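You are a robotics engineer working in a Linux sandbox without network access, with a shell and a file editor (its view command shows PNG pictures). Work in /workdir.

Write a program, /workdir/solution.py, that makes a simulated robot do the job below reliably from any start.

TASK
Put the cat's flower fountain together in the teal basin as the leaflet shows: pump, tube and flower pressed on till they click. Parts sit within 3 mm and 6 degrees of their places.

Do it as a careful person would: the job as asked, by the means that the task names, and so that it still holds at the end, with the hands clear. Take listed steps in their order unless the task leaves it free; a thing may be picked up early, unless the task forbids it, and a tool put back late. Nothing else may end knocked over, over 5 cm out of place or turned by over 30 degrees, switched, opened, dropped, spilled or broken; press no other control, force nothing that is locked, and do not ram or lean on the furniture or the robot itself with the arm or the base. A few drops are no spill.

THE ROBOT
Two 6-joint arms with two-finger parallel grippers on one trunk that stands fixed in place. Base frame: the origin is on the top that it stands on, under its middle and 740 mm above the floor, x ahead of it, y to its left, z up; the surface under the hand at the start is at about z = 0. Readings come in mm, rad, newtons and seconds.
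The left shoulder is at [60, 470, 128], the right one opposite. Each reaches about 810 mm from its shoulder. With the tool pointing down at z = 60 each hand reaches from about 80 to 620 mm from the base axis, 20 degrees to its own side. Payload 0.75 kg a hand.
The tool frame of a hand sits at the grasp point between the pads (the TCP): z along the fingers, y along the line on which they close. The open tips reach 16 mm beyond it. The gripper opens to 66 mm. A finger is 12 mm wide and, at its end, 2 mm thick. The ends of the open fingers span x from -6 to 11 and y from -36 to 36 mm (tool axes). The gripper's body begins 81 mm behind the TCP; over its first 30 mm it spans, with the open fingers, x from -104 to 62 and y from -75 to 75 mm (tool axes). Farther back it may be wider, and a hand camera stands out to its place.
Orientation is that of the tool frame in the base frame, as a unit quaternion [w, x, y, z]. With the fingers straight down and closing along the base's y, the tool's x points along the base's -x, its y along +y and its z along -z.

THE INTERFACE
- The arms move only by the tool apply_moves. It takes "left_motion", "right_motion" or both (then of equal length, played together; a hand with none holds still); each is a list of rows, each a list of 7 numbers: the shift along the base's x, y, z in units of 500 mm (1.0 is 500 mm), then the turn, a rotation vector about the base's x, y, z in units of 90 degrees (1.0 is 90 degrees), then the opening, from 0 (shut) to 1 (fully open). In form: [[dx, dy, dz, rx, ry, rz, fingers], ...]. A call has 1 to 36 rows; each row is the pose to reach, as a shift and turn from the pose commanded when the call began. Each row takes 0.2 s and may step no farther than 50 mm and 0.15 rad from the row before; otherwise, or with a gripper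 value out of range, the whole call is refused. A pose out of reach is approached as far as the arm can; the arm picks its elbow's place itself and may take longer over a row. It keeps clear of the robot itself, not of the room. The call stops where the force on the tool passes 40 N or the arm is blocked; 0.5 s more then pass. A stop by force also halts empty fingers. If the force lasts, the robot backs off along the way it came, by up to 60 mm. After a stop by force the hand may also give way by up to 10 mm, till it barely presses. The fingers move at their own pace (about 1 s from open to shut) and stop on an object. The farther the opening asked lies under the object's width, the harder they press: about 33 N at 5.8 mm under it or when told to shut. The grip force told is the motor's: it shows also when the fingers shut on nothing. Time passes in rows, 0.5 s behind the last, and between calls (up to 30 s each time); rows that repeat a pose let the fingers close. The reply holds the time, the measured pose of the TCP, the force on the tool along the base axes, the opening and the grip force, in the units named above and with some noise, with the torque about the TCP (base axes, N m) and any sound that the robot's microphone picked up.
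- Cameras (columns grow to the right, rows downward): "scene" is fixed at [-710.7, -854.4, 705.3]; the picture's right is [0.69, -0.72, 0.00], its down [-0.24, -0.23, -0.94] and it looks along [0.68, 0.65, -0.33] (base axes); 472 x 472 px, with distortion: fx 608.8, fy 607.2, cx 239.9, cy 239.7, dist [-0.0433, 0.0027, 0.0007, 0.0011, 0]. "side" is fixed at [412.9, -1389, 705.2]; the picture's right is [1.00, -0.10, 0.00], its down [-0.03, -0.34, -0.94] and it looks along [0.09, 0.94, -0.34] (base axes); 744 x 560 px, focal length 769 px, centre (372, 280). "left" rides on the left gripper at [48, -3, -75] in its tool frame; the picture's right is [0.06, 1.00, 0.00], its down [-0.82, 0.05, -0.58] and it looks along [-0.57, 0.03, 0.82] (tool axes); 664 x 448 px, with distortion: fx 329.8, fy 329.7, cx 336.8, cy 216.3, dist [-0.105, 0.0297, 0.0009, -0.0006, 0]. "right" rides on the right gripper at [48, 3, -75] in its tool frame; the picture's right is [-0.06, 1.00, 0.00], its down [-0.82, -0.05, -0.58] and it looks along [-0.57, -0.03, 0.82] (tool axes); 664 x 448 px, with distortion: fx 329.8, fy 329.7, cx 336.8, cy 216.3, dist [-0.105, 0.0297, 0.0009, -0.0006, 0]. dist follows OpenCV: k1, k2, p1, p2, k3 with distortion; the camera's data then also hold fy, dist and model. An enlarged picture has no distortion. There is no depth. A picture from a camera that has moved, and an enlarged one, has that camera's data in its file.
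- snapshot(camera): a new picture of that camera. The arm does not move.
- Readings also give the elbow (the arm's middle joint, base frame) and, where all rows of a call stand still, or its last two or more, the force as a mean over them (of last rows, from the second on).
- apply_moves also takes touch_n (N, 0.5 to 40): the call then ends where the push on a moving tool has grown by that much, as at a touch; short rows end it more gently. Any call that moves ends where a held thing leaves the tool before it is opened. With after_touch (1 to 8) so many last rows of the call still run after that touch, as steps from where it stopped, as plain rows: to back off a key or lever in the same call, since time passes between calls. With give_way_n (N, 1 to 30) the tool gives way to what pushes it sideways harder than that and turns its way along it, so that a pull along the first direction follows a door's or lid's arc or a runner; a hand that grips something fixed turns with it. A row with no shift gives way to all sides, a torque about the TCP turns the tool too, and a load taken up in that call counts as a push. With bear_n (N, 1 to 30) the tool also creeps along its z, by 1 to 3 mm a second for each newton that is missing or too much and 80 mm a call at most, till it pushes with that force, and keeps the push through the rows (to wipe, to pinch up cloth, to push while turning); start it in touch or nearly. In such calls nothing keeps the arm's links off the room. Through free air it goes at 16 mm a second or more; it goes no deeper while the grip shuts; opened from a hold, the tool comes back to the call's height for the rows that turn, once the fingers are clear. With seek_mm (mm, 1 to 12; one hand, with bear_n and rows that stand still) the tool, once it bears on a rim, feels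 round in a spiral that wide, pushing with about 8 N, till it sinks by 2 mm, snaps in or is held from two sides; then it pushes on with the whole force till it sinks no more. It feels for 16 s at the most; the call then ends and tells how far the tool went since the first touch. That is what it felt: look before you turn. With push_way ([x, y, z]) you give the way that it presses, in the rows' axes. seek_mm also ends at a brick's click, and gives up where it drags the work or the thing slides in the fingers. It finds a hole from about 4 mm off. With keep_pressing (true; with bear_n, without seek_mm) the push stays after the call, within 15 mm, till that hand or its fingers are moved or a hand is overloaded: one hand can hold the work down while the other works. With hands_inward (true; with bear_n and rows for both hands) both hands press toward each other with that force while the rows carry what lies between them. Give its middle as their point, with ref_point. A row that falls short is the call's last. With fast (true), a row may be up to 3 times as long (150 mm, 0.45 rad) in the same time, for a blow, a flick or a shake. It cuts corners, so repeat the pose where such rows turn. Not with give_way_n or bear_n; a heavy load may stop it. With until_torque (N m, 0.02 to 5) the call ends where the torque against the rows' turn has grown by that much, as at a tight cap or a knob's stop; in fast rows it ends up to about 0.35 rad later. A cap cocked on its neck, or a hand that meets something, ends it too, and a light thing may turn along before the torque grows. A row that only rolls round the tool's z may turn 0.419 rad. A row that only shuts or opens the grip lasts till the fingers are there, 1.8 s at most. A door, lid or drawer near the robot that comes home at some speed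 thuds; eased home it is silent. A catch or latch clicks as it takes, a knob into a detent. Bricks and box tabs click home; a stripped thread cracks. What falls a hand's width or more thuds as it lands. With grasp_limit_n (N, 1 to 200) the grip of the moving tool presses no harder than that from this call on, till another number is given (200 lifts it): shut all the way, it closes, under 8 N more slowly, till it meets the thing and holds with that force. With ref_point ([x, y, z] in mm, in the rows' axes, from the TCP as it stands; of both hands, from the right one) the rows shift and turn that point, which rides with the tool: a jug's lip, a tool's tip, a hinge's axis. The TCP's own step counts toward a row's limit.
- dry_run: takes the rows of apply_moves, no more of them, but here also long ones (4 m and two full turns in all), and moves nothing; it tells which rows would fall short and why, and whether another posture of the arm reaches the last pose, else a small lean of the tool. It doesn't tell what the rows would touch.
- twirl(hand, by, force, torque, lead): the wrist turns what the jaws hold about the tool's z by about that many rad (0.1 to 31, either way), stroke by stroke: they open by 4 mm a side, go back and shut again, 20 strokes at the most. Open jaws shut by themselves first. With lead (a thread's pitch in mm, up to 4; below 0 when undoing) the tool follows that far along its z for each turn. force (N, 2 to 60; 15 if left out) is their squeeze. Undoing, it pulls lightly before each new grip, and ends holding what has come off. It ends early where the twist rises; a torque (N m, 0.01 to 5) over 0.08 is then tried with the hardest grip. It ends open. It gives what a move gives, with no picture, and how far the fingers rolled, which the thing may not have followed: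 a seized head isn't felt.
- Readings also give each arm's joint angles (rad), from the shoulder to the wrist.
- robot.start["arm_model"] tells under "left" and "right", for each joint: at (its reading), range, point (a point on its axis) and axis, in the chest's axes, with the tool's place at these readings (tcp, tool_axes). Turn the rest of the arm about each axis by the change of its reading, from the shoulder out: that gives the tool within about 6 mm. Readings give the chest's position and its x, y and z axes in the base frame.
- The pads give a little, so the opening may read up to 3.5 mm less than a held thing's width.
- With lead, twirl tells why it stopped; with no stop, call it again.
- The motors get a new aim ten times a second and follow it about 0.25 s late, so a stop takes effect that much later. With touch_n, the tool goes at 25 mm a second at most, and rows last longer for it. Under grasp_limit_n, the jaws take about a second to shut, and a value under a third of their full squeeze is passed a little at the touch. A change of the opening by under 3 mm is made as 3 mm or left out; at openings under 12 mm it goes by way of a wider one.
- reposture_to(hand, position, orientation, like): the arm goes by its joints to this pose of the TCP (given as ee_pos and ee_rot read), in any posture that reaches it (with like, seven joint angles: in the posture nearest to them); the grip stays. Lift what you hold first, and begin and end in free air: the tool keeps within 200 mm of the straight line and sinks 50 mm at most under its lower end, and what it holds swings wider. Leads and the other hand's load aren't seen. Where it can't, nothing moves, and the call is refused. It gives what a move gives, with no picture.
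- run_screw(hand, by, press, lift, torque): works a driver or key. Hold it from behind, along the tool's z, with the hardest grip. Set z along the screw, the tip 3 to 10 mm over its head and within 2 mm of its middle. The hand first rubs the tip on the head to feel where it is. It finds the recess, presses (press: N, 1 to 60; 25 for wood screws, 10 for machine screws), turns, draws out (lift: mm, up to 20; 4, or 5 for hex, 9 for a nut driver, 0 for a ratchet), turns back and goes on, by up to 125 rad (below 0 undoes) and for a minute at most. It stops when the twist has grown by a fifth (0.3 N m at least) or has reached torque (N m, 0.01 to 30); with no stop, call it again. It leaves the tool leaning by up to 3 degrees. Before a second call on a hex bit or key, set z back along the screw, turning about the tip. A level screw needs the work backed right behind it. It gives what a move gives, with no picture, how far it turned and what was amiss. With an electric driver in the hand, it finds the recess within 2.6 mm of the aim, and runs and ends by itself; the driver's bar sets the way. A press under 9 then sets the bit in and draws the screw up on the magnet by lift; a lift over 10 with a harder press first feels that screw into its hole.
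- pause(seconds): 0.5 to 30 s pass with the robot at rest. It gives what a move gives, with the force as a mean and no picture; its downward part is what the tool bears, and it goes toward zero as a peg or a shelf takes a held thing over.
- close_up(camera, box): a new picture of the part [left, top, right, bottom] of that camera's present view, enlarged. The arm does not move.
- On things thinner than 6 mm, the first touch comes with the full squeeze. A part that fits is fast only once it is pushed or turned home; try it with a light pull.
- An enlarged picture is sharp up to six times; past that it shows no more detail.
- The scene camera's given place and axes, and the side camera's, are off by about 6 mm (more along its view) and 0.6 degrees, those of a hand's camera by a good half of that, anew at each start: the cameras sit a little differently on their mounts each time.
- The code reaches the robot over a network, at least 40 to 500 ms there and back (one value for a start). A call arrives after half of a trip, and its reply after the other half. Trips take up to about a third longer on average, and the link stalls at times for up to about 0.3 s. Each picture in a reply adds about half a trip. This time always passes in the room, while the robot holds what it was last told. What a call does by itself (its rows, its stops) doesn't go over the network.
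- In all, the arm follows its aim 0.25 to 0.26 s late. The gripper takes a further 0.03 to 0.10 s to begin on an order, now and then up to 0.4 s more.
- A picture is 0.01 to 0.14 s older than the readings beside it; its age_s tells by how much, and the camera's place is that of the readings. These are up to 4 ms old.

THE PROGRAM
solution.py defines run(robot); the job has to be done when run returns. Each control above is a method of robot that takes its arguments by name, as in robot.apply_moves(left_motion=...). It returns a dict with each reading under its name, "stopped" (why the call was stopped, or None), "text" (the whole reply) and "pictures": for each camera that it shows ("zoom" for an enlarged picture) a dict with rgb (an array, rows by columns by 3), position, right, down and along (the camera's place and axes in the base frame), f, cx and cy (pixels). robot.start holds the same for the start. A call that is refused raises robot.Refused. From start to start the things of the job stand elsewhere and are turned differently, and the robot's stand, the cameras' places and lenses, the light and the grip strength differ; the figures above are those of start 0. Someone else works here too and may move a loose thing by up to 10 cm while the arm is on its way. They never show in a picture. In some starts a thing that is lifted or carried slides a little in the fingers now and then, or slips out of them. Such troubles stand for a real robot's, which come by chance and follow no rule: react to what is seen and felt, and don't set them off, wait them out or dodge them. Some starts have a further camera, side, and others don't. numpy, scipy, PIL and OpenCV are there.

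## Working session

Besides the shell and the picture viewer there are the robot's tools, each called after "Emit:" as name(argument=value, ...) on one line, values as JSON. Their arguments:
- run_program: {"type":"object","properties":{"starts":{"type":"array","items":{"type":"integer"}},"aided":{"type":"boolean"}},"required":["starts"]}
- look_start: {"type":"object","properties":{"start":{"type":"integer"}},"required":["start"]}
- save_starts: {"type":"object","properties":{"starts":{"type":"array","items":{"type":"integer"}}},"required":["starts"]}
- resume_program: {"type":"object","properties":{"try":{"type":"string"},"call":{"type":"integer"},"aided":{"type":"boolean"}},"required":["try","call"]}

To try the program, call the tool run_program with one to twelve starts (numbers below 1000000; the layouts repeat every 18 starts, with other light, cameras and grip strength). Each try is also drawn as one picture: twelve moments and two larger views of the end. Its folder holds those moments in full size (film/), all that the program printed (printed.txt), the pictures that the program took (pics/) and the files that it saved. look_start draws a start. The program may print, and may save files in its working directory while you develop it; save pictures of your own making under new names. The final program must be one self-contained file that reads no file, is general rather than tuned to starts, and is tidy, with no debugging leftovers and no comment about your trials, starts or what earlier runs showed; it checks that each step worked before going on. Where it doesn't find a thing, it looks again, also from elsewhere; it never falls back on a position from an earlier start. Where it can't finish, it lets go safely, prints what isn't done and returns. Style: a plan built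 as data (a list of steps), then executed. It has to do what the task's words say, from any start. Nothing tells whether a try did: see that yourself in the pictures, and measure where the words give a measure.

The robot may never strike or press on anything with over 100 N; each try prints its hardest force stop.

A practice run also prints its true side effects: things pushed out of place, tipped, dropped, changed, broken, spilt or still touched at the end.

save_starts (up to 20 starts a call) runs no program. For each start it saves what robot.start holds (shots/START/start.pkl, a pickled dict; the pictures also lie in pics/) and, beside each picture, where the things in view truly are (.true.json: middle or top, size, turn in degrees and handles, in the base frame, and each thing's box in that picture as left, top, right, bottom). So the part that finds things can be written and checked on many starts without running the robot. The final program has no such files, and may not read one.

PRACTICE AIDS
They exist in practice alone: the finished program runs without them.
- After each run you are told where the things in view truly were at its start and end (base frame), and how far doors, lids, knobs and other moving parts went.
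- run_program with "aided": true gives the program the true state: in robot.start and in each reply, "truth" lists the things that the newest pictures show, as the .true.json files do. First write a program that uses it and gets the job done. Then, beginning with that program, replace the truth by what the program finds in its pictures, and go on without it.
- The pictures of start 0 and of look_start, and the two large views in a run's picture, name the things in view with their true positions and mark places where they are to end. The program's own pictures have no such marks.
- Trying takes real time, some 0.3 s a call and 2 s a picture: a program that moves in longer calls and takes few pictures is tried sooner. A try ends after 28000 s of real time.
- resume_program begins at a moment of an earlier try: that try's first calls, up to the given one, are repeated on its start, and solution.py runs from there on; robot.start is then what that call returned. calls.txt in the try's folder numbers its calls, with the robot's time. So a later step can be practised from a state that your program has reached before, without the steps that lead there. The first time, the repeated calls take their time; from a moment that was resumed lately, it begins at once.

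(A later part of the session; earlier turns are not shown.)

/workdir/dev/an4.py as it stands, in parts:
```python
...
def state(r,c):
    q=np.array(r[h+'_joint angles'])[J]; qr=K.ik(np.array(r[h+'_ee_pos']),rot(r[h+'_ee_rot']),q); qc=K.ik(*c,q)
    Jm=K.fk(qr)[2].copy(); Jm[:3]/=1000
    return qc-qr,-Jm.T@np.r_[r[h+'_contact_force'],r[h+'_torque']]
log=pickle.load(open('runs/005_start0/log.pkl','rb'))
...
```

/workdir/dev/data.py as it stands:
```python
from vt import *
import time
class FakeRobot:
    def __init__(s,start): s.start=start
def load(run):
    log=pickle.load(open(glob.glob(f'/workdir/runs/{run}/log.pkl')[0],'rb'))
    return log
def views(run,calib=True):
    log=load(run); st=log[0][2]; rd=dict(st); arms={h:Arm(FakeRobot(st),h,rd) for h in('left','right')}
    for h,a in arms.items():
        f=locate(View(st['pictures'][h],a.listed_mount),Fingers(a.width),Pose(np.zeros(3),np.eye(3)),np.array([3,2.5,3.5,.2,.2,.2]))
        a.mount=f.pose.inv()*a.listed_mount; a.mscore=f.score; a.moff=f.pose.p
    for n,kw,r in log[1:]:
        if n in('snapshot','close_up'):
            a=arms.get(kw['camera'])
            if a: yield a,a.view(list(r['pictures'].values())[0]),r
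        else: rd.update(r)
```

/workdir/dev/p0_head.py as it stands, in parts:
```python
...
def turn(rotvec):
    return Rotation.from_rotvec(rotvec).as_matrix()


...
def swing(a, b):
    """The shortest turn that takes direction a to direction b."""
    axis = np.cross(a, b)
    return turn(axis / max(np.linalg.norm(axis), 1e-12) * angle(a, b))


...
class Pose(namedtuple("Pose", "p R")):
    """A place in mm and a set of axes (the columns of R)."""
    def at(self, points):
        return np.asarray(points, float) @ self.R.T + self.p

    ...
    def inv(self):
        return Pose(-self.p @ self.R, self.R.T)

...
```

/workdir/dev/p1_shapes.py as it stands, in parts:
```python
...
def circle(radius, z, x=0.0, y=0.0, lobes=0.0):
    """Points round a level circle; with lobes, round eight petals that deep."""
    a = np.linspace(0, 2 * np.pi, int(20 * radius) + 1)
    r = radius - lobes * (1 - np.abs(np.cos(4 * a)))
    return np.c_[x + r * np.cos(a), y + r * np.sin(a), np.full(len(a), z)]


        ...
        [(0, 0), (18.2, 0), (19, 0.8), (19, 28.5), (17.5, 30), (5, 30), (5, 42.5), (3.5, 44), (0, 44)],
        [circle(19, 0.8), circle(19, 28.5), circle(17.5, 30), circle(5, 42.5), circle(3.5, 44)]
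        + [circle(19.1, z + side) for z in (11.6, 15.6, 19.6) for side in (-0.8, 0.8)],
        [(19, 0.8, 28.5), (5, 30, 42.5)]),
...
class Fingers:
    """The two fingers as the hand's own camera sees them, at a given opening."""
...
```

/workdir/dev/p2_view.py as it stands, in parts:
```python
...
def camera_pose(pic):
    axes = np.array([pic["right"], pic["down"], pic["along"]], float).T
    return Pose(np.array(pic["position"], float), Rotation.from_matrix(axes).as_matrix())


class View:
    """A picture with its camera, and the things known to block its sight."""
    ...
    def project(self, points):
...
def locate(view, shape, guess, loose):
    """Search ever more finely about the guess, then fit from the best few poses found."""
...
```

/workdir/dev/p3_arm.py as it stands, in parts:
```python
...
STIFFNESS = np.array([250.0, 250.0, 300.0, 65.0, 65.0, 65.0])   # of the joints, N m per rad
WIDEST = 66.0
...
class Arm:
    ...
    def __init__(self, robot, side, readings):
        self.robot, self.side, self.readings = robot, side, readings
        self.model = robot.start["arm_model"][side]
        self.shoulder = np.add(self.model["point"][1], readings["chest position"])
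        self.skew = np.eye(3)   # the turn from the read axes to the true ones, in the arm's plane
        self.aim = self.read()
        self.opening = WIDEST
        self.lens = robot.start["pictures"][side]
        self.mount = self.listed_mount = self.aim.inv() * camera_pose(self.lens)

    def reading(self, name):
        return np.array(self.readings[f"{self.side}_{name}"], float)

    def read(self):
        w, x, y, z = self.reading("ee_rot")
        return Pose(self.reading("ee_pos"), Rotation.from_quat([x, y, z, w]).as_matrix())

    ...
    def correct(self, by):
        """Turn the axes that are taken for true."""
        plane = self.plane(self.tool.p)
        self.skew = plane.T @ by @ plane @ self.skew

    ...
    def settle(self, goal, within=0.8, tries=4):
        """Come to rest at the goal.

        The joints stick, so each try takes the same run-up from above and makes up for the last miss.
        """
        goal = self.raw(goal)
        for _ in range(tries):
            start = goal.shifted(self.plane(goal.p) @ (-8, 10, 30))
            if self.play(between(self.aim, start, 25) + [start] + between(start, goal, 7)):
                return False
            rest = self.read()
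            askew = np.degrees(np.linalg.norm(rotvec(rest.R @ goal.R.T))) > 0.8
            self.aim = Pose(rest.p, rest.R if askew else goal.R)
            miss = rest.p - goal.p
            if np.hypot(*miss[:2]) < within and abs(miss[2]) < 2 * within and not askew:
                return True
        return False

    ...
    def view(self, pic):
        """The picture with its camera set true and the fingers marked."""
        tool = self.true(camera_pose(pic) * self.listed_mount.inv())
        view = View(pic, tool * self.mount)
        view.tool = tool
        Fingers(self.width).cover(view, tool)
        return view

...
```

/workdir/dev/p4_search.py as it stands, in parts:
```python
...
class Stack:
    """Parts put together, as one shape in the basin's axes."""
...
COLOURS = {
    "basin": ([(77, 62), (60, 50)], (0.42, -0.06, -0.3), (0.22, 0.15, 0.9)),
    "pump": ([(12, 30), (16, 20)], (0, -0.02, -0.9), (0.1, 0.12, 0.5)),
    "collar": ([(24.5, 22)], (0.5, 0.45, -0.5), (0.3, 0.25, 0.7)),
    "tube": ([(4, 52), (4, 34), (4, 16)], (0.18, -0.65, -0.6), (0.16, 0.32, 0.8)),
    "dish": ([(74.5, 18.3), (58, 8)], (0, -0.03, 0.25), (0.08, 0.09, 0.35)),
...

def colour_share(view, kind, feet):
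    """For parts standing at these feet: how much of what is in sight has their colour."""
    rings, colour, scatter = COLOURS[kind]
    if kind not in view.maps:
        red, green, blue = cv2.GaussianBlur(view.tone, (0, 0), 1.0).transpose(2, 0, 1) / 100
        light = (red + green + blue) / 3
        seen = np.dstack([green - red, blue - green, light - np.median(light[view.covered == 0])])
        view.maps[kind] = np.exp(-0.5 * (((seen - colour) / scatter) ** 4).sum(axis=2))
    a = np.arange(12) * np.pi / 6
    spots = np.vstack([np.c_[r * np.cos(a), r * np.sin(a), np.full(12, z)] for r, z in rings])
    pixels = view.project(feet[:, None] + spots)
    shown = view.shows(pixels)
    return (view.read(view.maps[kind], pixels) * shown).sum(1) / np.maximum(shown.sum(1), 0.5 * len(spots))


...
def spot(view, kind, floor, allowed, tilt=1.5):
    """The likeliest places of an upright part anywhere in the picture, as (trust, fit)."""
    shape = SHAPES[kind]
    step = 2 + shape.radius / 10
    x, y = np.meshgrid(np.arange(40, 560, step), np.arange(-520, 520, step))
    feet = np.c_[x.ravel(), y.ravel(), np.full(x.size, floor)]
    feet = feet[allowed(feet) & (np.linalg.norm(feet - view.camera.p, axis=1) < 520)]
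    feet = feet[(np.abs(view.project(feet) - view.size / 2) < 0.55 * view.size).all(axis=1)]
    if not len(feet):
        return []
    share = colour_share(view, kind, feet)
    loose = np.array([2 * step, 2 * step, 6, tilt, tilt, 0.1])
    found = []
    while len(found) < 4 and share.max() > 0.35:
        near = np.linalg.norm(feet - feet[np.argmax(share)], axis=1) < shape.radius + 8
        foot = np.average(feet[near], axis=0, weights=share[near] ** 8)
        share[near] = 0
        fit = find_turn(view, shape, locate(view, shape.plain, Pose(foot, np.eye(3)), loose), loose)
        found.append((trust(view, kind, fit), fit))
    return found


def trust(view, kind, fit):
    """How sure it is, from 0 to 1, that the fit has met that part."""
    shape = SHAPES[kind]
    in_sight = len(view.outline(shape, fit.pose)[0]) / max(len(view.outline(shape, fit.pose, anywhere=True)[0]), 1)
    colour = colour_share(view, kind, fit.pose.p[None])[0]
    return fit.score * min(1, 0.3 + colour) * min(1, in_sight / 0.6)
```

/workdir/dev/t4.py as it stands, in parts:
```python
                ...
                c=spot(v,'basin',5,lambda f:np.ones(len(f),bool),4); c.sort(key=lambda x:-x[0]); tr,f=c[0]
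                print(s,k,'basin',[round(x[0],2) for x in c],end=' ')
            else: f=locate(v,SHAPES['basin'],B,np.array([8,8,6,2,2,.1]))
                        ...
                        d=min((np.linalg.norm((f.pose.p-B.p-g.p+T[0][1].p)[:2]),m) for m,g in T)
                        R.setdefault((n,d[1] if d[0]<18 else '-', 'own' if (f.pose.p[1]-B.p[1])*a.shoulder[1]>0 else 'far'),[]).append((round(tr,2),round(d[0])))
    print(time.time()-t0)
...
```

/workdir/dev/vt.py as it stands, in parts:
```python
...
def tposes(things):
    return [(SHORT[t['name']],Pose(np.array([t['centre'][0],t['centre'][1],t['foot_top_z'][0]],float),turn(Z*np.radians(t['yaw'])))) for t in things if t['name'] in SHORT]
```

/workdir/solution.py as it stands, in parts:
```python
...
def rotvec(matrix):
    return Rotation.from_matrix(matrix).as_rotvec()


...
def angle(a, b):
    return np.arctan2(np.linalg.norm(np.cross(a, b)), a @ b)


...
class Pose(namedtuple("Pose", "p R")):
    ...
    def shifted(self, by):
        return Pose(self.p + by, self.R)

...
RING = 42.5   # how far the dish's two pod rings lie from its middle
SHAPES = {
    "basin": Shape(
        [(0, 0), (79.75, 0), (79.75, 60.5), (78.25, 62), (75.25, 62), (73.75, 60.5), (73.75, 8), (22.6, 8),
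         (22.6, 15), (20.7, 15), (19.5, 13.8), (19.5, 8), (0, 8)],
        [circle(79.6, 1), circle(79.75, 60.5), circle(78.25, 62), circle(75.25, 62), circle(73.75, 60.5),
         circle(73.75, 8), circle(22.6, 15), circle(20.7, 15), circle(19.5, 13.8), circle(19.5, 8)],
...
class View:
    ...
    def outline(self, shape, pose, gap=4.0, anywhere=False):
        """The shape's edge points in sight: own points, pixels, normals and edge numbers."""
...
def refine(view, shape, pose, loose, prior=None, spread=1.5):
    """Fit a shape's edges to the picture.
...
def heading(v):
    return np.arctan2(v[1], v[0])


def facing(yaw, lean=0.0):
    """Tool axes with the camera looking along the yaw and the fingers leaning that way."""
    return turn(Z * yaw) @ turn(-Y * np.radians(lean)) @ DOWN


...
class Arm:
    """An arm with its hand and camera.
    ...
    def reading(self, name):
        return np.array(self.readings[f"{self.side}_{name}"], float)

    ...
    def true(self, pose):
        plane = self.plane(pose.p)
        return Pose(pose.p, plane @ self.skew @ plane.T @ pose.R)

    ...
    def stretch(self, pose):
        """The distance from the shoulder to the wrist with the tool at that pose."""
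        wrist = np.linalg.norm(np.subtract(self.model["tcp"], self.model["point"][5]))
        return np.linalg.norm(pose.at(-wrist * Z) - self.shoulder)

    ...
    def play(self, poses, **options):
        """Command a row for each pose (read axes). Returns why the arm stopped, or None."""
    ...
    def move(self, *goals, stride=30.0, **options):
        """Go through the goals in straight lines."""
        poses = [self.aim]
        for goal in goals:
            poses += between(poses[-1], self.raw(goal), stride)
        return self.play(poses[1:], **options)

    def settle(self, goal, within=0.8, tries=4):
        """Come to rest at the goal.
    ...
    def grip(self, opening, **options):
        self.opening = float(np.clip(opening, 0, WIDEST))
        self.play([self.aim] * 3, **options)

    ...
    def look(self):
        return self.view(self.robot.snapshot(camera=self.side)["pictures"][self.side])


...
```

```bash
cd /workdir/dev; python3 - <<'E'
import re
s=open('p1_shapes.py').read()
s=s.replace('''circle(3.5, 44)]
        + [circle(19.1, z + side) for z in (11.6, 15.6, 19.6) for side in (-0.8, 0.8)],''','''circle(3.5, 44)],''')
open('p1_shapes.py','w').write(s)

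s=open('p4_search.py').read()
s=s.replace('''def colour_share(view, kind, feet):
    """For parts standing at these feet: how much of what is in sight has their colour."""
    rings, colour, scatter = COLOURS[kind]
''','''def colour_share(view, kind, feet, rings=None):
    """For parts standing at these feet: how much of their rings in sight has their colour."""
    own_rings, colour, scatter = COLOURS[kind]
''').replace("for r, z in rings])","for r, z in rings or own_rings])")
s=s.replace('''    share = colour_share(view, kind, feet)
    loose''','''    around = colour_share(view, kind, feet, [(shape.radius + 16, shape.height / 2)])
    share = colour_share(view, kind, feet) * (1 - 0.8 * around)
    loose''').replace("share.max() > 0.35","share.max() > 0.25").replace("len(found) < 4","len(found) < 3")
s=s.replace("min(1, 0.3 + colour) *","min(1, 0.25 + 1.5 * colour) *")
open('p4_search.py','w').write(s)

s=open('p3_arm.py').read()
s=s.replace('''        for _ in range(tries):
            start''','''        for gain in [1.0] + [0.7] * (tries - 1):
            start''').replace("self.aim = Pose(rest.p, rest.R if askew else goal.R)","self.aim = Pose(goal.p + gain * (rest.p - goal.p), rest.R if askew else goal.R)")
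s=s.replace('''        self.opening = WIDEST
        self.lens = robot.start["pictures"][side]
        self.mount = self.listed_mount = self.aim.inv() * camera_pose(self.lens)
''','''        self.opening = WIDEST
        self.mount = self.listed_mount = self.aim.inv() * camera_pose(robot.start["pictures"][side])

    def calibrate(self, pic):
        """Find where the camera truly sits from how it sees the fingers."""
        fit = locate(View(pic, self.listed_mount), Fingers(self.width), ORIGIN, np.array([3, 2.5, 3.5, 0.2, 0.2, 0.2]))
        self.mount = fit.pose.inv() * self.listed_mount
        return fit.score
''')
s+='''
    def zoom(self, view, shape, pose):
        """An enlarged picture of the part that the view shows at that pose."""
        pixels = view.project(pose.at(np.vstack([circle(shape.radius + 8, z) for z in (0, shape.height)])))
        low, high = np.maximum(pixels.min(axis=0), 0), np.minimum(pixels.max(axis=0), view.size)
        half = np.clip(((high - low) / view.size).max(), 1 / 6, 1) * view.size / 2
        middle = np.clip((low + high) / 2, half, view.size - half)
        box = np.rint(np.r_[middle - half, middle + half]).astype(int).tolist()
        return self.view(self.robot.close_up(camera=self.side, box=box)["pictures"]["zoom"])

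    def level(self, view, pose):
        """Take the pose's axis for upright, in the view too. Returns the pose as it then lies."""
        before = view.tool
        self.correct(swing(pose.axis, Z))
        view.tool = Pose(before.p, swing(pose.axis, Z) @ before.R)
        view.camera = view.tool * self.mount
        return view.tool * before.inv() * pose

    def give(self):
        """How the hand yields to each newton that pushes it up: its shift and its turn."""
        jacobian = self.jacobian()
        return jacobian @ (jacobian[2] / 1000 / STIFFNESS)
'''
open('p3_arm.py','w').write(s)
s=open('p0_head.py').read()
s=s.rstrip('\n')+'''


ORIGIN = Pose(np.zeros(3), np.eye(3))
'''
open('p0_head.py','w').write(s)
E
sed -i "s/(round(tr,2),round(d\[0\]))/(round(float(tr),2),round(d[0]))/; s/round(x\[0\],2)/round(float(x[0]),2)/" t4.py; python3 t4.py 1 2 3 4 5 6 7 9 12 16 | grep -v '^\[\|^[0-9.]*$' | cut -c1-220
```

```text
1 0 basin [0.7, 0.42, 0.11] [-1.72  2.87] [ 3.52 -5.79 -1.93]
1 3 basin [0.4, 0.4, 0.13] [-0.79 -0.27] [ 1.4   1.34 -2.85]
2 0 basin [0.71, 0.2, 0.08] [-0.18  1.62] [  6.91 -10.68  -1.  ]
2 3 basin [0.7, 0.14, 0.11] [1.05 2.63] [-6.17 -1.78 -3.51]
3 0 basin [0.73, 0.33, 0.03] [-1.37 -0.61] [ 3.04  3.44 -0.84]
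3 3 basin [0.62, 0.18, 0.09] [-1.38 -2.94] [ 3.47 -2.92 -1.61]
4 0 basin [0.74, 0.22, 0.17] [-1.86 -0.27] [ 6.72  2.19 -1.36]
4 3 basin [0.57, 0.05, 0.02] [-0.35 -1.25] [ 3.42 -4.22 -0.79]
5 0 basin [0.56, 0.24, 0.18] [ 0.45 -1.36] [-0.88  3.4  -0.53]
5 3 basin [0.63, 0.15, 0.1] [0.69 1.51] [-5.77 -1.25 -3.88]
6 0 basin [0.61, 0.21, 0.06] [-3.82  3.02] [ 3.42  3.88 -2.5 ]
6 3 basin [0.64, 0.64, 0.2] [-2.41  1.55] [-3.88  5.18 -0.97]
7 0 basin [0.76, 0.25, 0.21] [-1.14 -2.57] [ 4.62  4.74 -0.27]
7 3 basin [0.46, 0.46, 0.09] [0.79 2.5 ] [-7.89 -6.24 -4.87]
9 0 basin [0.69, 0.24, 0.05] [-0.93 -2.32] [0.38 7.98 0.45]
9 3 basin [0.6, 0.6, 0.1] [0.62 0.19] [-6.84 -2.97 -2.14]
12 0 basin [0.77, 0.07] [ 1.94 -1.16] [11.23 -5.63  1.87]
12 3 basin [0.73, 0.72, 0.11] [-1.87 -0.19] [1.05 2.96 0.21]
16 0 basin [0.76, 0.21, 0.04] [-1.83  1.65] [-1.44  3.48 -1.18]
16 3 basin [0.52, 0.51, 0.14] [ 1.39 -1.51] [ 5.27 -5.24 -1.89]
('collar', 'collar', 'far') [(0.24, 3), (0.43, 2)]
('collar', 'collar', 'own') [(0.58, 2), (0.66, 3), (0.71, 11), (0.72, 4), (0.73, 5), (0.73, 14), (0.74, 6), (0.76, 5), (0.77, 1), (0.79, 3)]
('collar', 'pump', 'own') [0.08]
('disc', '-', 'far') [0.12, 0.13, 0.13, 0.14, 0.16, 0.18]
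('disc', '-', 'own') [0.21, 0.21, 0.5, 0.54, 0.67, 0.67]
('disc', 'disc', 'own') [(0.68, 4), (0.7, 12), (0.71, 7), (0.74, 16), (0.76, 4), (0.77, 15), (0.78, 6), (0.82, 6), (0.83, 15)]
('disc', 'dish', 'own') [0.5, 0.5, 0.51, 0.52, 0.54, 0.56]
('dish', '-', 'far') [0.05, 0.09, 0.09, 0.13]
('dish', '-', 'own') [0.26, 0.27, 0.32, 0.33, 0.84, 0.84]
('dish', 'disc', 'own') [0.36, 0.36, 0.37, 0.38, 0.38, 0.38]
('dish', 'dish', 'own') [(0.32, 14), (0.44, 7), (0.67, 2), (0.75, 6), (0.8, 8), (0.82, 6), (0.83, 10), (0.83, 12), (0.84, 2), (0.86, 7)]
('flower', '-', 'far') [0.07]
('flower', '-', 'own') [0.11, 0.13, 0.14, 0.18, 0.25, 0.81]
('flower', 'flower', 'own') [(0.8, 2), (0.8, 9), (0.81, 11), (0.82, 5), (0.82, 6), (0.84, 4), (0.85, 6), (0.87, 11), (0.87, 11)]
('pod', '-', 'far') [0.24, 0.27, 0.29, 0.3, 0.3]
('pod', '-', 'own') [0.35, 0.37, 0.37, 0.42, 0.44, 0.48]
('pod', 'pod', 'own') [(0.74, 2), (0.76, 6), (0.76, 13), (0.77, 13), (0.78, 4), (0.78, 4), (0.78, 6), (0.79, 3), (0.8, 6), (0.8, 7), (0.81, 5), (0.81, 7), (0.83, 3), (0.83, 5), (0.84, 3), (0.84, 4), (0.84, 7), (0.84, 10)
('pod', 'pump', 'own') [0.75, 0.76, 0.77, 0.77, 0.78, 0.79]
('pump', '-', 'far') [0.33, 0.35, 0.36, 0.37, 0.37, 0.41]
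('pump', '-', 'own') [0.34, 0.36, 0.36, 0.38, 0.57, 0.58]
('pump', 'pod', 'far') [0.35]
('pump', 'pod', 'own') [0.62, 0.62, 0.62, 0.63, 0.67, 0.67]
('pump', 'pump', 'own') [(0.74, 2), (0.76, 3), (0.78, 2), (0.79, 3), (0.79, 4), (0.79, 5), (0.81, 11), (0.82, 4), (0.82, 6)]
('tube', '-', 'own') [0.41, 0.44, 0.45, 0.45, 0.71, 0.71]
('tube', 'tube', 'own') [(0.03, 8), (0.47, 15), (0.48, 15), (0.55, 4), (0.55, 4), (0.55, 4), (0.56, 4), (0.57, 5), (0.63, 5), (0.63, 5), (0.64, 4), (0.64, 4), (0.71, 7), (0.71, 7), (0.73, 6), (0.73, 6), (0.73, 6), (0.76,
```

```bash
cd /workdir/dev; cat > p5_job.py <<'E'


# ---------------------------------------------------------------- the plan

# kind: the part; onto: what it is seated on; seat: where its foot ends on that; entry: how far above
# that it begins to engage; hold: the height on it and the width at which the pads take it;
# squeeze: their force; click: whether it has to be pressed home; watched: whether it hides its seat
# from the hand that holds it, so that the other hand has to look.
Step = namedtuple("Step", "kind onto seat entry hold squeeze click watched")
PLAN = [
    Step("pump", "basin", (0, 0, 8), 7, (18, 38), 200, True, False),
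    Step("collar", "basin", (0, 0, 15), 23, (13, 56), 5, False, False),
    Step("tube", "basin", (0, 0, 38), 14, (56, 17), 200, True, False),
    Step("dish", "basin", (0, 0, 46), 60, (13, 28), 200, False, True),
    Step("pod", "dish", (RING, 0, 3), 4, (9.5, 40), 15, False, False),
    Step("pod", "dish", (-RING, 0, 3), 4, (9.5, 40), 15, False, False),
    Step("disc", "basin", (0, 0, 61.3), 45, (17, 30), 200, False, True),
    Step("flower", "basin", (0, 0, 90.3), 16, (25, 22), 200, True, False),
]

# Places to look from: degrees inward about the shoulder, and mm from it.
LOOKOUTS = [(52, 430), (52, 320), (52, 220), (20, 400), (75, 330), (20, 250), (75, 200)]
PAD = np.array([2.1, 0, 11])   # the middle between the pads, in tool axes
CRUISE = 170.0                 # the height at which an empty hand clears everything


class Trouble(Exception):
    """Something did not go as it should."""


Sighting = namedtuple("Sighting", "trust kind pose")


def upright(pose):
    return Pose(pose.p, swing(pose.axis, Z) @ pose.R)


def hand_points(width):
    """Points on the outside of the fingers, the camera and the gripper's body, in tool axes."""
    points = [(x, side * (width / 2 + 2 + 0.45 * s), 16 - s)
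              for s in range(0, 80, 8) for x in (-3 - 0.36 * s, 2, 8 + 0.2 * s) for side in (-1, 1)]
    points += [(x, y, z) for x, z in ((30, -88), (48, -75), (68, -61)) for y in (-25, 0, 25)]
    points += [(x, y, -81) for x in range(-104, 63, 15) for y in range(-75, 76, 15)]
    return np.array(points, float)


def clearance(points, things):
    """The least gap between the points and the upright things, given as (shape, pose)."""
    gaps = [np.maximum(np.linalg.norm((points - pose.p)[:, :2], axis=1) - shape.radius,
                       points[:, 2] - pose.p[2] - shape.height).min() for shape, pose in things]
    return min(gaps, default=np.inf)


class Job:
    def __init__(self, robot):
        readings = dict(robot.start)
        self.robot = robot
        self.arms = [Arm(robot, side, readings) for side in ("left", "right")]
        self.built = [("basin", ORIGIN)]
        self.basin = {}                                   # where each arm sees the basin
        self.sightings = {arm: [] for arm in self.arms}   # and the loose parts

    def other(self, arm):
        return self.arms[arm is self.arms[0]]

    # ------------------------------------------------------------ getting about

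    def travel(self, arm, goal, height=CRUISE):
        """Go to the goal, and sideways no lower than the height."""
        tool = arm.tool
        if np.linalg.norm((goal.p - tool.p)[:2]) > 10:
            if tool.p[2] < height - 5:
                self.check(arm.move(arm.true(arm.aim).shifted(Z * (height + 15 - tool.p[2])), stride=15))
            self.check(arm.move(goal.shifted(Z * max(height - goal.p[2], 0))))
        self.check(arm.move(goal))

    @staticmethod
    def check(stopped):
        if stopped:
            raise Trouble(f"the arm was stopped ({stopped})")

    def post(self, arm, inward, reach, height):
        yaw = -np.sign(arm.shoulder[1]) * np.radians(inward)
        return Pose(arm.shoulder * (1, 1, 0) + turn(Z * yaw) @ (reach, 0, height), facing(yaw))

    def park(self, arm):
        goal = self.post(arm, 20, 280, 230)
        if np.linalg.norm(arm.tool.p - goal.p) > 40:
            self.travel(arm, goal)

    # ------------------------------------------------------------ looking

    def fit_stack(self, arm, view, slack):
        """Find what is built so far near where it was last seen, and level the arm by it."""
        stack = Stack(self.built)
        loose = np.array([slack, slack, min(slack, 6), 1.5, 1.5, 2 if len(self.built) > 4 else 0.1])
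        fit = locate(view, stack, self.basin[arm], loose)
        fit = refine(view, stack, fit.pose, loose * (2, 2, 2, 2, 2, 1), spread=0.8)
        dbg("stack", view, [(stack, fit.pose)], fit, self.basin[arm])  #D
        if fit.score < 0.4 or fit.seen < 200:
            return None
        self.basin[arm] = arm.level(view, fit.pose)
        return self.basin[arm]

    def survey(self, arm, lookout, kinds):
        """Look for the basin and the loose parts of these kinds from one lookout."""
        self.park(self.other(arm))
        self.travel(arm, self.post(arm, *lookout, 280))
        view = arm.look()
        if arm not in self.basin:
            found = spot(view, "basin", 5.0, lambda feet: True, tilt=4)
            sure, fit = max(found, key=lambda one: one[0], default=(0, None))
            if sure < 0.35:
                return
            self.basin[arm] = arm.level(view, refine(view, SHAPES["basin"], fit.pose, np.array([20, 20, 20, 6, 6, 0.1])).pose)
        self.fit_stack(arm, view, 10)
        basin = self.basin[arm].p

        def allowed(feet):
            reach = np.linalg.norm((feet - arm.shoulder)[:, :2], axis=1)
            return (np.linalg.norm(feet - basin, axis=1) > 85) & (reach < 540)

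        found = [Sighting(sure, kind, fit.pose) for kind in kinds for sure, fit in spot(view, kind, basin[2], allowed)
                 if sure > 0.45]
        while found:
            first = max(found, key=lambda one: one.trust)
            rivals = {one.kind: one for one in sorted(found, key=lambda one: one.trust) if overlap(one, first)}
            found = [one for one in found if not overlap(one, first)]
            close = arm.zoom(view, SHAPES[first.kind], first.pose)
            for _, kind, pose in rivals.values():
                fit = locate(close, SHAPES[kind], pose, np.array([2, 2, 3, 1, 1, 2]))
                dbg("spot " + kind, close, [(SHAPES[kind], fit.pose)], fit, pose, "trust %.2f at %s" % (trust(view, kind, fit), fit.pose.p.round()))  #D
                self.note(arm, Sighting(trust(view, kind, fit), kind, upright(fit.pose)))

    def note(self, arm, new):
        """Keep a sighting unless a surer one stands in its place."""
        if new.trust > max([0.55] + [old.trust for old in self.sightings[arm] if overlap(old, new)]):
            self.sightings[arm] = [old for old in self.sightings[arm] if not overlap(old, new)] + [new]

    def find(self, kind, kinds):
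        """The arm that is to take a part of that kind, and its sighting of the part."""
        tours = [(arm, lookout) for i in range(0, len(LOOKOUTS), 2) for arm in self.arms for lookout in LOOKOUTS[i:i + 2]]
        for arm, lookout in [(None, None)] + tours:
            if arm:
                self.survey(arm, lookout, kinds)
            known = [(arm, one) for arm in self.arms for one in self.sightings[arm] if one.kind == kind]
            if known:
                return min(known, key=lambda pair: np.linalg.norm(pair[1].pose.p - pair[0].shoulder))
        raise Trouble(f"no {kind} was found")

    # ------------------------------------------------------------ taking a part

    def seat(self, step):
        """The step's seat in the basin's axes."""
        return dict(self.built)[step.onto] * Pose(np.array(step.seat, float), np.eye(3))

    def placing_axes(self, arm, step):
        """The yaw and the lean of the hand as it seats the part."""
        basin = self.basin[arm]
        seat = basin * self.seat(step)
        yaw = heading(seat.p - arm.shoulder)
        if any(step.seat[:2]):
            off = (yaw - heading(seat.p - basin.p) + np.pi / 2) % np.pi - np.pi / 2
            yaw += np.clip(off, -0.45, 0.45) - off
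        highest = seat.p + Z * (step.entry + step.hold[0] + 45)
        lean = next((lean for lean in (12, 16, 20) if arm.stretch(Pose(highest, facing(yaw, lean))) < 550), 24)
        return yaw, lean

    def pick(self, arm, step, sighting):
        """Take the part and lift it. Returns its pose in the tool's axes."""
        shape, part = SHAPES[step.kind], sighting.pose
        opening = min(step.hold[1] + 26, WIDEST)
        yaw, lean = self.placing_axes(arm, step)

        def grasp(axes):
            return Pose(part.p + Z * step.hold[0] - axes @ PAD, axes)

        things = [(SHAPES[one.kind], one.pose) for one in self.sightings[arm] if one is not sighting]
        things.append((Stack(self.built), self.basin[arm]))
        axes = max((facing(yaw + np.radians(a), lean) for a in (0, 15, -15, 30, -30, 45, -45, 60, -60, 80, -80)),
                   key=lambda axes: min(clearance(grasp(axes).at(hand_points(opening)), things), 8))
        say("pick", step.kind, "yaw %.0f lean %d got %.0f clear %.0f" % (np.degrees(yaw), lean, np.degrees(heading(-axes[:, 0])), clearance(grasp(axes).at(hand_points(opening)), things)))  #D

        def sight(slack):
            view = arm.look()
            big = shape.radius > 50
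            fit = locate(view, shape, part, np.array([slack, slack, min(slack, 6), *[1.5 if big else 0.7] * 2, 3]))
            dbg("see " + step.kind, view, [(shape, fit.pose)], fit, part)  #D
            if fit.score < 0.5 or fit.seen < 80:
                self.sightings[arm] = []
                raise Trouble(f"the {step.kind} is no longer where it was")
            return arm.level(view, fit.pose) if big else upright(fit.pose)

        self.park(self.other(arm))
        arm.opening = opening
        self.travel(arm, grasp(axes).shifted(turn(Z * heading(-axes[:, 0])) @ (-20, 0, 75)))
        part = sight(12)
        for _ in range(4):
            arm.settle(grasp(axes).shifted(Z * 25), within=1.2, tries=2)
            part = sight(4)
            miss = arm.tool.p - grasp(axes).p
            say("above", miss @ axes * (1, 1, 0), miss)  #D
            if np.linalg.norm(miss[:2]) > 1.5:
                continue
            self.check(arm.move(arm.true(arm.aim).shifted(-Z * miss[2]), stride=6, touch_n=10))
            part = sight(2)
            miss = arm.tool.p - grasp(axes).p
            say("down", miss, miss @ axes)  #D
            if np.abs(miss @ axes / (2.0, 3.0, 2.0)).max() < 1:
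                break
        else:
            raise Trouble(f"the hand could not be lined up with the {step.kind}")
        held = arm.tool.inv() * part
        arm.grip(0, grasp_limit_n=step.squeeze)
        self.sightings[arm].remove(sighting) if False else None  #D
        self.sightings[arm] = [one for one in self.sightings[arm] if one is not sighting]
        say("gripped", arm.width, arm.reading("finger_force"), arm.readings["text"][:0])  #D
        if not -6 < arm.width - step.hold[1] < 3:
            raise Trouble(f"the {step.kind} was not gripped")
        return held.shifted(-Y * held.at(Z * step.hold[0])[1])

    # ------------------------------------------------------------ seating a part

    def gauge(self, arm, step, held, slack):
        """Look at the held part and its seat. Returns the part's pose in the tool and the tool's goal."""
        shape = SHAPES[step.kind]
        view = arm.look()
        fit = locate(view, shape, view.tool * held, np.array([2, 2, 3, 3, 3, 3]))
        dbg("held " + step.kind, view, [(shape, fit.pose)], fit, view.tool * held)  #D
        if fit.score < 0.4:
            raise Trouble(f"the {step.kind} is not seen in the hand")
        held = view.tool.inv() * fit.pose
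        part, eye = fit.pose, arm
        if step.watched:
            eye = self.other(arm)
            view = eye.look()
            guess = self.basin[eye] * self.basin[arm].inv() * part
            fit = locate(view, shape.plain, guess, np.array([slack, slack, min(slack, 6), 2, 2, 0.1]))
            dbg("watched " + step.kind, view, [(shape.plain, fit.pose)], fit, guess)  #D
            if fit.score < 0.4:
                raise Trouble(f"the {step.kind} is not seen from the side")
            part = fit.pose
        view.blockers = [(shape, part)]
        part = view.tool.inv() * part
        basin = self.fit_stack(eye, view, slack)
        if basin is None:
            raise Trouble("the basin is no longer where it was")
        part = view.tool * part
        if step.watched:
            arm.correct(swing((arm.tool * held).axis, part.axis))
            self.basin[arm] = basin.shifted((arm.tool * held).p - part.p)
        seat = self.basin[arm] * self.seat(step)
        return held, self.tool_goal(arm, held, seat)

    @staticmethod
    def tool_goal(arm, held, seat):
        axes = upright(Pose(seat.p, arm.tool.R @ held.R)).R @ held.R.T
        return Pose(seat.p - axes @ held.p, axes)

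    def place(self, arm, step, held):
        shape = SHAPES[step.kind]
        yaw, lean = self.placing_axes(arm, step)
        seat = self.basin[arm] * self.seat(step)
        axes = swing(facing(yaw, lean) @ held.axis, Z) @ facing(yaw, lean)
        goal = Pose(seat.p - axes @ held.p, axes)
        tops = [SHAPES[one.kind].height for one in self.sightings[arm]] + [Stack(self.built).height]
        carry = max(tops) + 20 - self.seat(step).p[2]
        if step.watched:
            eye = self.other(arm)
            plane = eye.plane(self.basin[eye].p)
            eye.opening = WIDEST
            self.travel(eye, Pose(self.basin[eye].p + plane @ (-210, 0, 150), facing(heading(plane[:, 0]), 28)))
        self.travel(arm, goal.shifted(Z * carry), goal.p[2] + carry)
        held, goal = self.gauge(arm, step, held, 10)
        arm.settle(goal.shifted(Z * (step.entry + 15)), tries=1)
        held, goal = self.gauge(arm, step, held, 3)
        for _ in range(5):
            arm.settle(goal.shifted(Z * (step.entry + 5)), within=0.6, tries=3)
            held, goal = self.gauge(arm, step, held, 2)
            miss = arm.tool.p - goal.p
            say("over", miss - Z * step.entry, "tilt %.1f" % np.degrees(angle((arm.tool * held).axis, Z)), rel_truth(step.kind))  #D
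            if np.linalg.norm(miss[:2]) < 0.7:
                break
        experiment(self, arm, step, held, goal)  #D
        return held

    def do(self, step, kinds):
        arm, sighting = self.find(step.kind, kinds)
        held = self.pick(arm, step, sighting)
        held = self.place(arm, step, held)
        part = self.basin[arm].inv() * arm.tool * held
        arm.grip(min(step.hold[1] + 12, WIDEST))
        arm.move(arm.true(arm.aim).shifted(Z * 60), stride=10)
        self.built.append((step.kind, Pose(self.seat(step).p, upright(part).R)))
        self.fit_stack(arm, arm.look(), 3)
        say("done", step.kind, rel_truth(step.kind))  #D


def overlap(a, b):
    return np.linalg.norm((a.pose.p - b.pose.p)[:2]) < 0.8 * (SHAPES[a.kind].radius + SHAPES[b.kind].radius)


def run(robot):
    robot = watch(robot)  #D
    job = Job(robot)
    for arm in job.arms:
        score = arm.calibrate(robot.start["pictures"][arm.side])
        say("mount", score, arm.mount.p - arm.listed_mount.p)  #D
    try:
        for i, step in enumerate(PLAN):
            job.do(step, sorted({later.kind for later in PLAN[i:]}))
    finally:
        robot.save()  #D
E
cat > debug.py <<'E'


# ---- dev only
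import pickle, time, os
np.set_printoptions(suppress=True, linewidth=200, precision=1, floatmode="fixed")
_G = {"n": 0, "robot": None}


class Logged:
    def __init__(self, robot):
        self.robot, self.start, self.log, self.Refused = robot, robot.start, [], robot.Refused
        self.log.append(("start", {}, robot.start))
        self.truth = robot.start.get("truth")

    def __getattr__(self, name):
        def call(**kw):
            reply = getattr(self.robot, name)(**kw)
            self.log.append((name, kw, reply))
            if reply.get("truth"): self.truth = reply["truth"]
            for k in reply:
                if "sound" in k or "heard" in k: say("SOUND", k, reply[k])
            if reply.get("stopped"): say("STOPPED", reply["stopped"])
            return reply
        return call

    def save(self):
        pickle.dump(self.log, open("log.pkl", "wb"))


def watch(robot):
    _G["robot"] = Logged(robot)
    return _G["robot"]


def say(*a):
    with open("log.txt", "a") as f:
        print("%3d" % (len(_G["robot"].log) - 1), *a, file=f)


def rel_truth(kind):
    T = _G["robot"].truth
    if not T: return ""
    b = [t for t in T if "basin" in t["name"]]
    return [(np.subtract(t["centre"], b[0]["centre"] if b else 0).tolist(), t["foot_top_z"], t.get("tilt")) for t in T if kind in t["name"] and "leaflet" not in t["name"] and "board" not in t["name"]]


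def dbg(tag, view, items, fit, guess, extra=""):
    _G["n"] += 1
    say("  [%d] %s score %.2f seen %.0f moved %s turned %s" % (_G["n"], tag, fit.score, fit.seen, fit.pose.p - guess.p, np.degrees(rotvec(fit.pose.R @ guess.R.T))), extra)
    im = np.ascontiguousarray(view.rgb).copy()
    for shape, pose in items:
        for u, v in view.outline(shape, pose, gap=7)[1]:
            cv2.circle(im, (int(u * 8), int(v * 8)), 6, (255, 0, 0), -1, cv2.LINE_AA, 3)
    cv2.imwrite("d%03d_%s.jpg" % (_G["n"], tag.replace(" ", "_")), im[:, :, ::-1], [cv2.IMWRITE_JPEG_QUALITY, 88])


def experiment(job, arm, step, held, goal):
    start, top = arm.true(arm.aim), arm.tool.p[2]
    total = top - goal.p[2]
    f0 = arm.reading("contact_force")
    def report(tag):
        t = arm.readings["text"]
        extra = [l for l in t.split("\n") if "sound" in l.lower() or "click" in l.lower() or "heard" in l.lower()]
        say(tag, arm.tool.p - goal.p, "tilt", np.degrees(rotvec(arm.tool.R @ goal.R.T)), "F", arm.reading("contact_force"), "w", arm.width, extra)
    report("start")
    d = 0
    while d < total + 4:
        d += 4 if step.entry < 30 or d < 14 or d > total - 14 else 12
        arm.move(start.shifted(-Z * d), stride=2.1)
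        report("down %4.1f" % (total - d))
        if arm.tool.p[2] - (top - d) > 12: break
    if step.click:
        base, give = arm.aim, arm.give()
        for f in (5, 10, 15, 20, 25):
            arm.play([Pose(base.p - give[:3] * g, turn(-give[3:] * g) @ base.R) for g in (f - 3, f - 1, f)])
            report("press %d" % f)
        arm.play([Pose(base.p - give[:3] * g, turn(-give[3:] * g) @ base.R) for g in (15, 5, 0)])
        report("eased")
    try:
        h, g = job.gauge(arm, step, held, 2)
        say("seated by sight", arm.tool.p - g.p, "slid", h.p - held.p, rel_truth(step.kind))
    except Trouble as e:
        say(e)
E
cat > build.sh <<'E'
#!/bin/bash
# build.sh        -> solution.py with the dev hooks (#D lines + debug.py)
# build.sh final  -> clean solution.py
cd /workdir/dev
if [ "$1" = final ]; then cat p[0-9]_*.py | grep -v '#D$' > ../solution.py
else cat p[0-9]_*.py debug.py "$@" > ../solution.py; fi
python3 -m py_compile ../solution.py
E
./build.sh; python3 -c "
import json;print(json.load(open('/workdir/shots/0/pics/000_left.true.json'))['things'][:2])"
```

```text
[{'name': 'fountain basin', 'centre': [254.0, -19.0, 39.0], 'size': [160.0, 160.0, 62.0], 'yaw': -94.0, 'tilt': 0, 'foot_top_z': [8.0, 70.0], 'box': [-11, -25, 222, 96]}, {'name': 'foam collar', 'centre': [272.0, 125.0, 19.0], 'size': [56.0, 56.0, 22.0], 'yaw': -94.0, 'tilt': 0, 'foot_top_z': [8.0, 30.0], 'box': [268, -27, 349, 40]}]
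```

Emit:
run_program(starts=[3], aided=true)

```text
start 3: the program crashed; ended at 75 s after 56 calls; force stops 0; side effects: cf foam is still touched; picture: runs/009_start3/film.png
truly, at the start (base frame, mm): fountain basin middle [274.0, -33.0, 39.0], turned -89.0 degrees; foam collar middle [279.0, 112.0, 19.0], turned -89.0 degrees; filter dish middle [370.0, 241.0, 18.0], turned -89.0 degrees; charcoal pod middle [202.0, -156.0, 15.0], turned -89.0 degrees; charcoal pod middle [280.0, -175.0, 15.0], turned -89.0 degrees; drinking disc middle [379.0, -303.0, 21.0], turned -89.0 degrees; fountain pump middle [198.0, 88.0, 30.0], turned -89.0 degrees; riser tube middle [208.0, 161.0, 42.0], turned -89.0 degrees; flower spout middle [215.0, -246.0, 24.0], turned -89.0 degrees; flower fountain board middle [316.0, -32.0, 12.0], turned -89.0 degrees; water purifier board middle [310.0, 70.0, -168.0], turned -90.0 degrees; green t-shirt middle [361.0, -502.0, 32.0], its own corners (two of the hem, then the upper outer ends) [[365.0, -581.0, 1.0], [357.0, -509.0, 1.0], [459.0, -453.0, 1.0], [284.0, -557.0, 1.0]], the middle of its top edge [383.0, -418.0, 5.0], 20% lying open; flower fountain leaflet middle [662.0, 367.0, 133.0], turned -91.0 degrees
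truly, at the end (base frame, mm): fountain basin middle [274.0, -34.0, 39.0], turned -89.0 degrees; foam collar middle [277.0, 112.0, 19.0], turned -89.0 degrees; filter dish middle [370.0, 240.0, 18.0], turned -89.0 degrees; charcoal pod middle [202.0, -156.0, 15.0], turned -89.0 degrees; charcoal pod middle [280.0, -175.0, 15.0], turned -89.0 degrees; drinking disc middle [379.0, -303.0, 21.0], turned -89.0 degrees; fountain pump middle [274.0, -34.0, 38.0], turned -89.0 degrees; riser tube middle [208.0, 161.0, 42.0], turned -89.0 degrees; flower spout middle [215.0, -246.0, 24.0], turned -89.0 degrees; flower fountain board middle [316.0, -32.0, 12.0], turned -89.0 degrees; water purifier board middle [310.0, 70.0, -168.0], turned -90.0 degrees; green t-shirt middle [361.0, -502.0, 32.0], its own corners (two of the hem, then the upper outer ends) [[365.0, -581.0, 1.0], [357.0, -509.0, 1.0], [459.0, -453.0, 1.0], [284.0, -557.0, 1.0]], the middle of its top edge [383.0, -418.0, 5.0], 20% lying open; packing board middle [310.0, 70.0, -296.0], turned 90.0 degrees; resin cartridge middle [422.0, -205.0, -142.0], turned -90.0 degrees
Traceback (most recent call last):
  File "solution.py", line 988, in run
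    job.do(step, sorted({later.kind for later in PLAN[i:]}))
    ~~~~~~^^^^^^^^^^^^^^^^^^^^^^^^^^^^^^^^^^^^^^^^^^^^^^^^^^
  File "solution.py", line 966, in do
    held = self.pick(arm, step, sighting)
  File "solution.py", line 896, in pick
    raise Trouble(f"the {step.kind} was not gripped")
<run_path>.Trouble: the collar was not gripped
```

```bash
cd /workdir/runs/009_start3; ls | head -50; cat log.txt; cat printed.txt | head
```

```text
calls.txt
d001_stack.jpg
d002_spot_collar.jpg
d003_spot_dish.jpg
d004_stack.jpg
d005_spot_dish.jpg
d006_spot_disc.jpg
d007_spot_pod.jpg
d008_spot_pump.jpg
d009_spot_collar.jpg
d010_spot_tube.jpg
d011_see_pump.jpg
d012_see_pump.jpg
d013_see_pump.jpg
d014_held_pump.jpg
d015_stack.jpg
d016_held_pump.jpg
d017_stack.jpg
d018_held_pump.jpg
d019_stack.jpg
d020_held_pump.jpg
d021_stack.jpg
d022_stack.jpg
d023_see_collar.jpg
d024_see_collar.jpg
d025_see_collar.jpg
film
film.png
log.pkl
log.txt
pics
printed.txt
solution.py
  0 mount 0.9776495678877132 [ 0.7  3.4 -1.1]
  0 mount 0.9475314201261035 [ 3.6 -1.7 -3.3]
  5   [1] stack score 0.70 seen 2190 moved [-0.0 -0.0 -0.0] turned [-0.0  0.0 -0.0] 
  6   [2] spot collar score 0.90 seen 558 moved [0.0 0.6 2.4] turned [ 0.3 -0.5 -0.0] trust 0.90 at [281.0 116.0   9.0]
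  7   [3] spot dish score 0.88 seen 1267 moved [ 0.7  0.2 -1.7] turned [ 0.6 -0.1  2.1] trust 0.57 at [372.0 245.0   9.0]
 10   [4] stack score 0.69 seen 1756 moved [ 1.0 -0.8 -0.9] turned [0.1 0.1 0.0] 
 11   [5] spot dish score 0.87 seen 2217 moved [-0.0  0.0 -0.2] turned [ 0.2 -0.1  0.4] trust 0.87 at [373.0 244.0   9.0]
 11   [6] spot disc score 0.53 seen 1076 moved [ 0.1 -0.1 -0.4] turned [ 0.1 -0.1 -0.3] trust 0.53 at [373.0 244.0  22.0]
 12   [7] spot pod score 0.71 seen 545 moved [-0.3 -0.2 -1.7] turned [1.0 1.3 0.0] trust 0.71 at [200.0  80.0   2.0]
 12   [8] spot pump score 0.96 seen 444 moved [-0.1 -0.0 -1.3] turned [ 0.8 -0.3  0.0] trust 0.96 at [202.0  91.0   7.0]
 13   [9] spot collar score 0.88 seen 705 moved [-0.1  0.0 -0.1] turned [-0.4 -0.3 -0.0] trust 0.88 at [283.0 116.0   9.0]
 14   [10] spot tube score 0.91 seen 264 moved [-0.2  0.7  1.6] turned [-0.2  0.3  0.0] trust 0.91 at [212.0 165.0   8.0]
 14 pick pump yaw -66 lean 12 got -66 clear 12
 17   [11] see pump score 0.83 seen 431 moved [ 0.2 -0.3 -0.4] turned [-0.1 -0.3 -0.0] 
 20   [12] see pump score 0.83 seen 436 moved [-0.3 -0.2  0.2] turned [-0.1 -0.3 -0.0] 
 20 above [-4.7 -0.2 -0.0] [-0.4  0.4 24.9]
 22   [13] see pump score 0.85 seen 342 moved [ 0.2  0.2 -0.1] turned [-0.1 -0.4 -0.0] 
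 22 down [-0.6  0.4  0.5] [ 0.5 -0.4 -0.6]
 23 gripped 36.8 29.1 
 27   [14] held pump score 0.81 seen 238 moved [ 0.1 -0.4  1.0] turned [-0.4 -0.1  0.0] 
 27   [15] stack score 0.80 seen 1348 moved [-1.3  0.7  0.3] turned [ 0.0 -0.3 -0.0] 
 29   [16] held pump score 0.76 seen 234 moved [0.1 0.2 0.1] turned [ 0.2 -0.2 -0.0] 
 29   [17] stack score 0.79 seen 1009 moved [ 0.0 -0.2 -0.1] turned [0.1 0.1 0.0] 
 32   [18] held pump score 0.73 seen 233 moved [-0.1  0.1  0.1] turned [0.1 0.1 0.0] 
 32   [19] stack score 0.72 seen 787 moved [-0.0  0.1  0.1] turned [ 0.0  0.0 -0.0] 
 32 over [-0.3  0.2  3.9] tilt 0.7 [([0.0, 0.0, 10.0], [26.0, 71.0], 1)]
 32 start [-0.3  0.2 10.9] tilt [ 0.6  0.4 -0.0] F [-0.3  0.5  1.3] w 36.8 []
 33 down  6.9 [-0.1 -1.5  7.9] tilt [0.4 0.3 0.1] F [ 0.9 -1.1  0.6] w 36.8 []
 34 down  2.9 [-0.4 -1.2  4.7] tilt [0.3 0.2 0.1] F [0.6 0.2 1.7] w 36.8 []
 35 down -1.1 [-0.4 -1.2  4.5] tilt [0.3 0.2 0.1] F [ 0.1  2.8 10.0] w 36.8 []
 36 down -5.1 [-0.3 -1.1  4.4] tilt [0.1 0.1 0.1] F [-0.7  5.2 12.8] w 36.8 []
 37 SOUND heard snap
 37 press 5 [ 0.0 -0.7 -0.3] tilt [0.3 0.0 0.1] F [-0.9  4.9 10.2] w 36.8 ['heard: snap']
 38 press 10 [ 0.0 -0.7 -0.3] tilt [0.3 0.0 0.1] F [-0.4  4.7 15.8] w 36.8 []
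 39 press 15 [ 0.1 -0.8 -0.3] tilt [0.4 0.1 0.1] F [-1.3  4.9 20.5] w 36.8 []
 40 press 20 [ 0.1 -0.8 -0.3] tilt [0.4 0.1 0.1] F [-0.4  3.0 26.6] w 36.8 []
 41 press 25 [ 0.1 -0.8 -0.3] tilt [0.4 0.1 0.1] F [-1.0  5.1 29.8] w 36.8 []
 42 eased [ 0.0 -0.9 -0.3] tilt [0.3 0.2 0.1] F [-0.5  3.0  8.4] w 36.8 []
 43   [20] held pump score 0.74 seen 232 moved [-0.0 -0.1  0.1] turned [-0.5 -0.2 -0.0] 
 43   [21] stack score 0.68 seen 698 moved [ 0.0 -0.7 -0.2] turned [0.0 0.1 0.0] 
 43 seated by sight [-0.2 -0.0 -0.0] slid [-0.1 -0.1 -0.1] [([0.0, 0.0, -1.0], [16.0, 60.0], 0)]
 46   [22] stack score 0.78 seen 1761 moved [0.1 0.0 0.3] turned [-0.0 -0.1 -0.0] 
 46 done pump [([0.0, 0.0, -1.0], [16.0, 60.0], 0)]
 46 pick collar yaw -67 lean 12 got -67 clear 12
 50   [23] see collar score 0.83 seen 667 moved [ 0.1 -1.8 -1.8] turned [-0.1  0.1  0.0] 
 53   [24] see collar score 0.81 seen 678 moved [-0.3 -0.0  0.1] turned [-0.2  0.1  0.0] 
 53 above [-5.4 -0.4 -0.0] [-0.2 -0.4 24.7]
 55   [25] see collar score 0.83 seen 747 moved [0.1 0.1 0.0] turned [-0.4  0.1  0.0] 
 55 down [-0.4  0.0 -0.8] [ 0.3 -0.4  0.8]
 56 gripped 48.6 2.5 
Traceback (most recent call last):
  File "solution.py", line 988, in run
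    job.do(step, sorted({later.kind for later in PLAN[i:]}))
    ~~~~~~^^^^^^^^^^^^^^^^^^^^^^^^^^^^^^^^^^^^^^^^^^^^^^^^^^
  File "solution.py", line 966, in do
    held = self.pick(arm, step, sighting)
```

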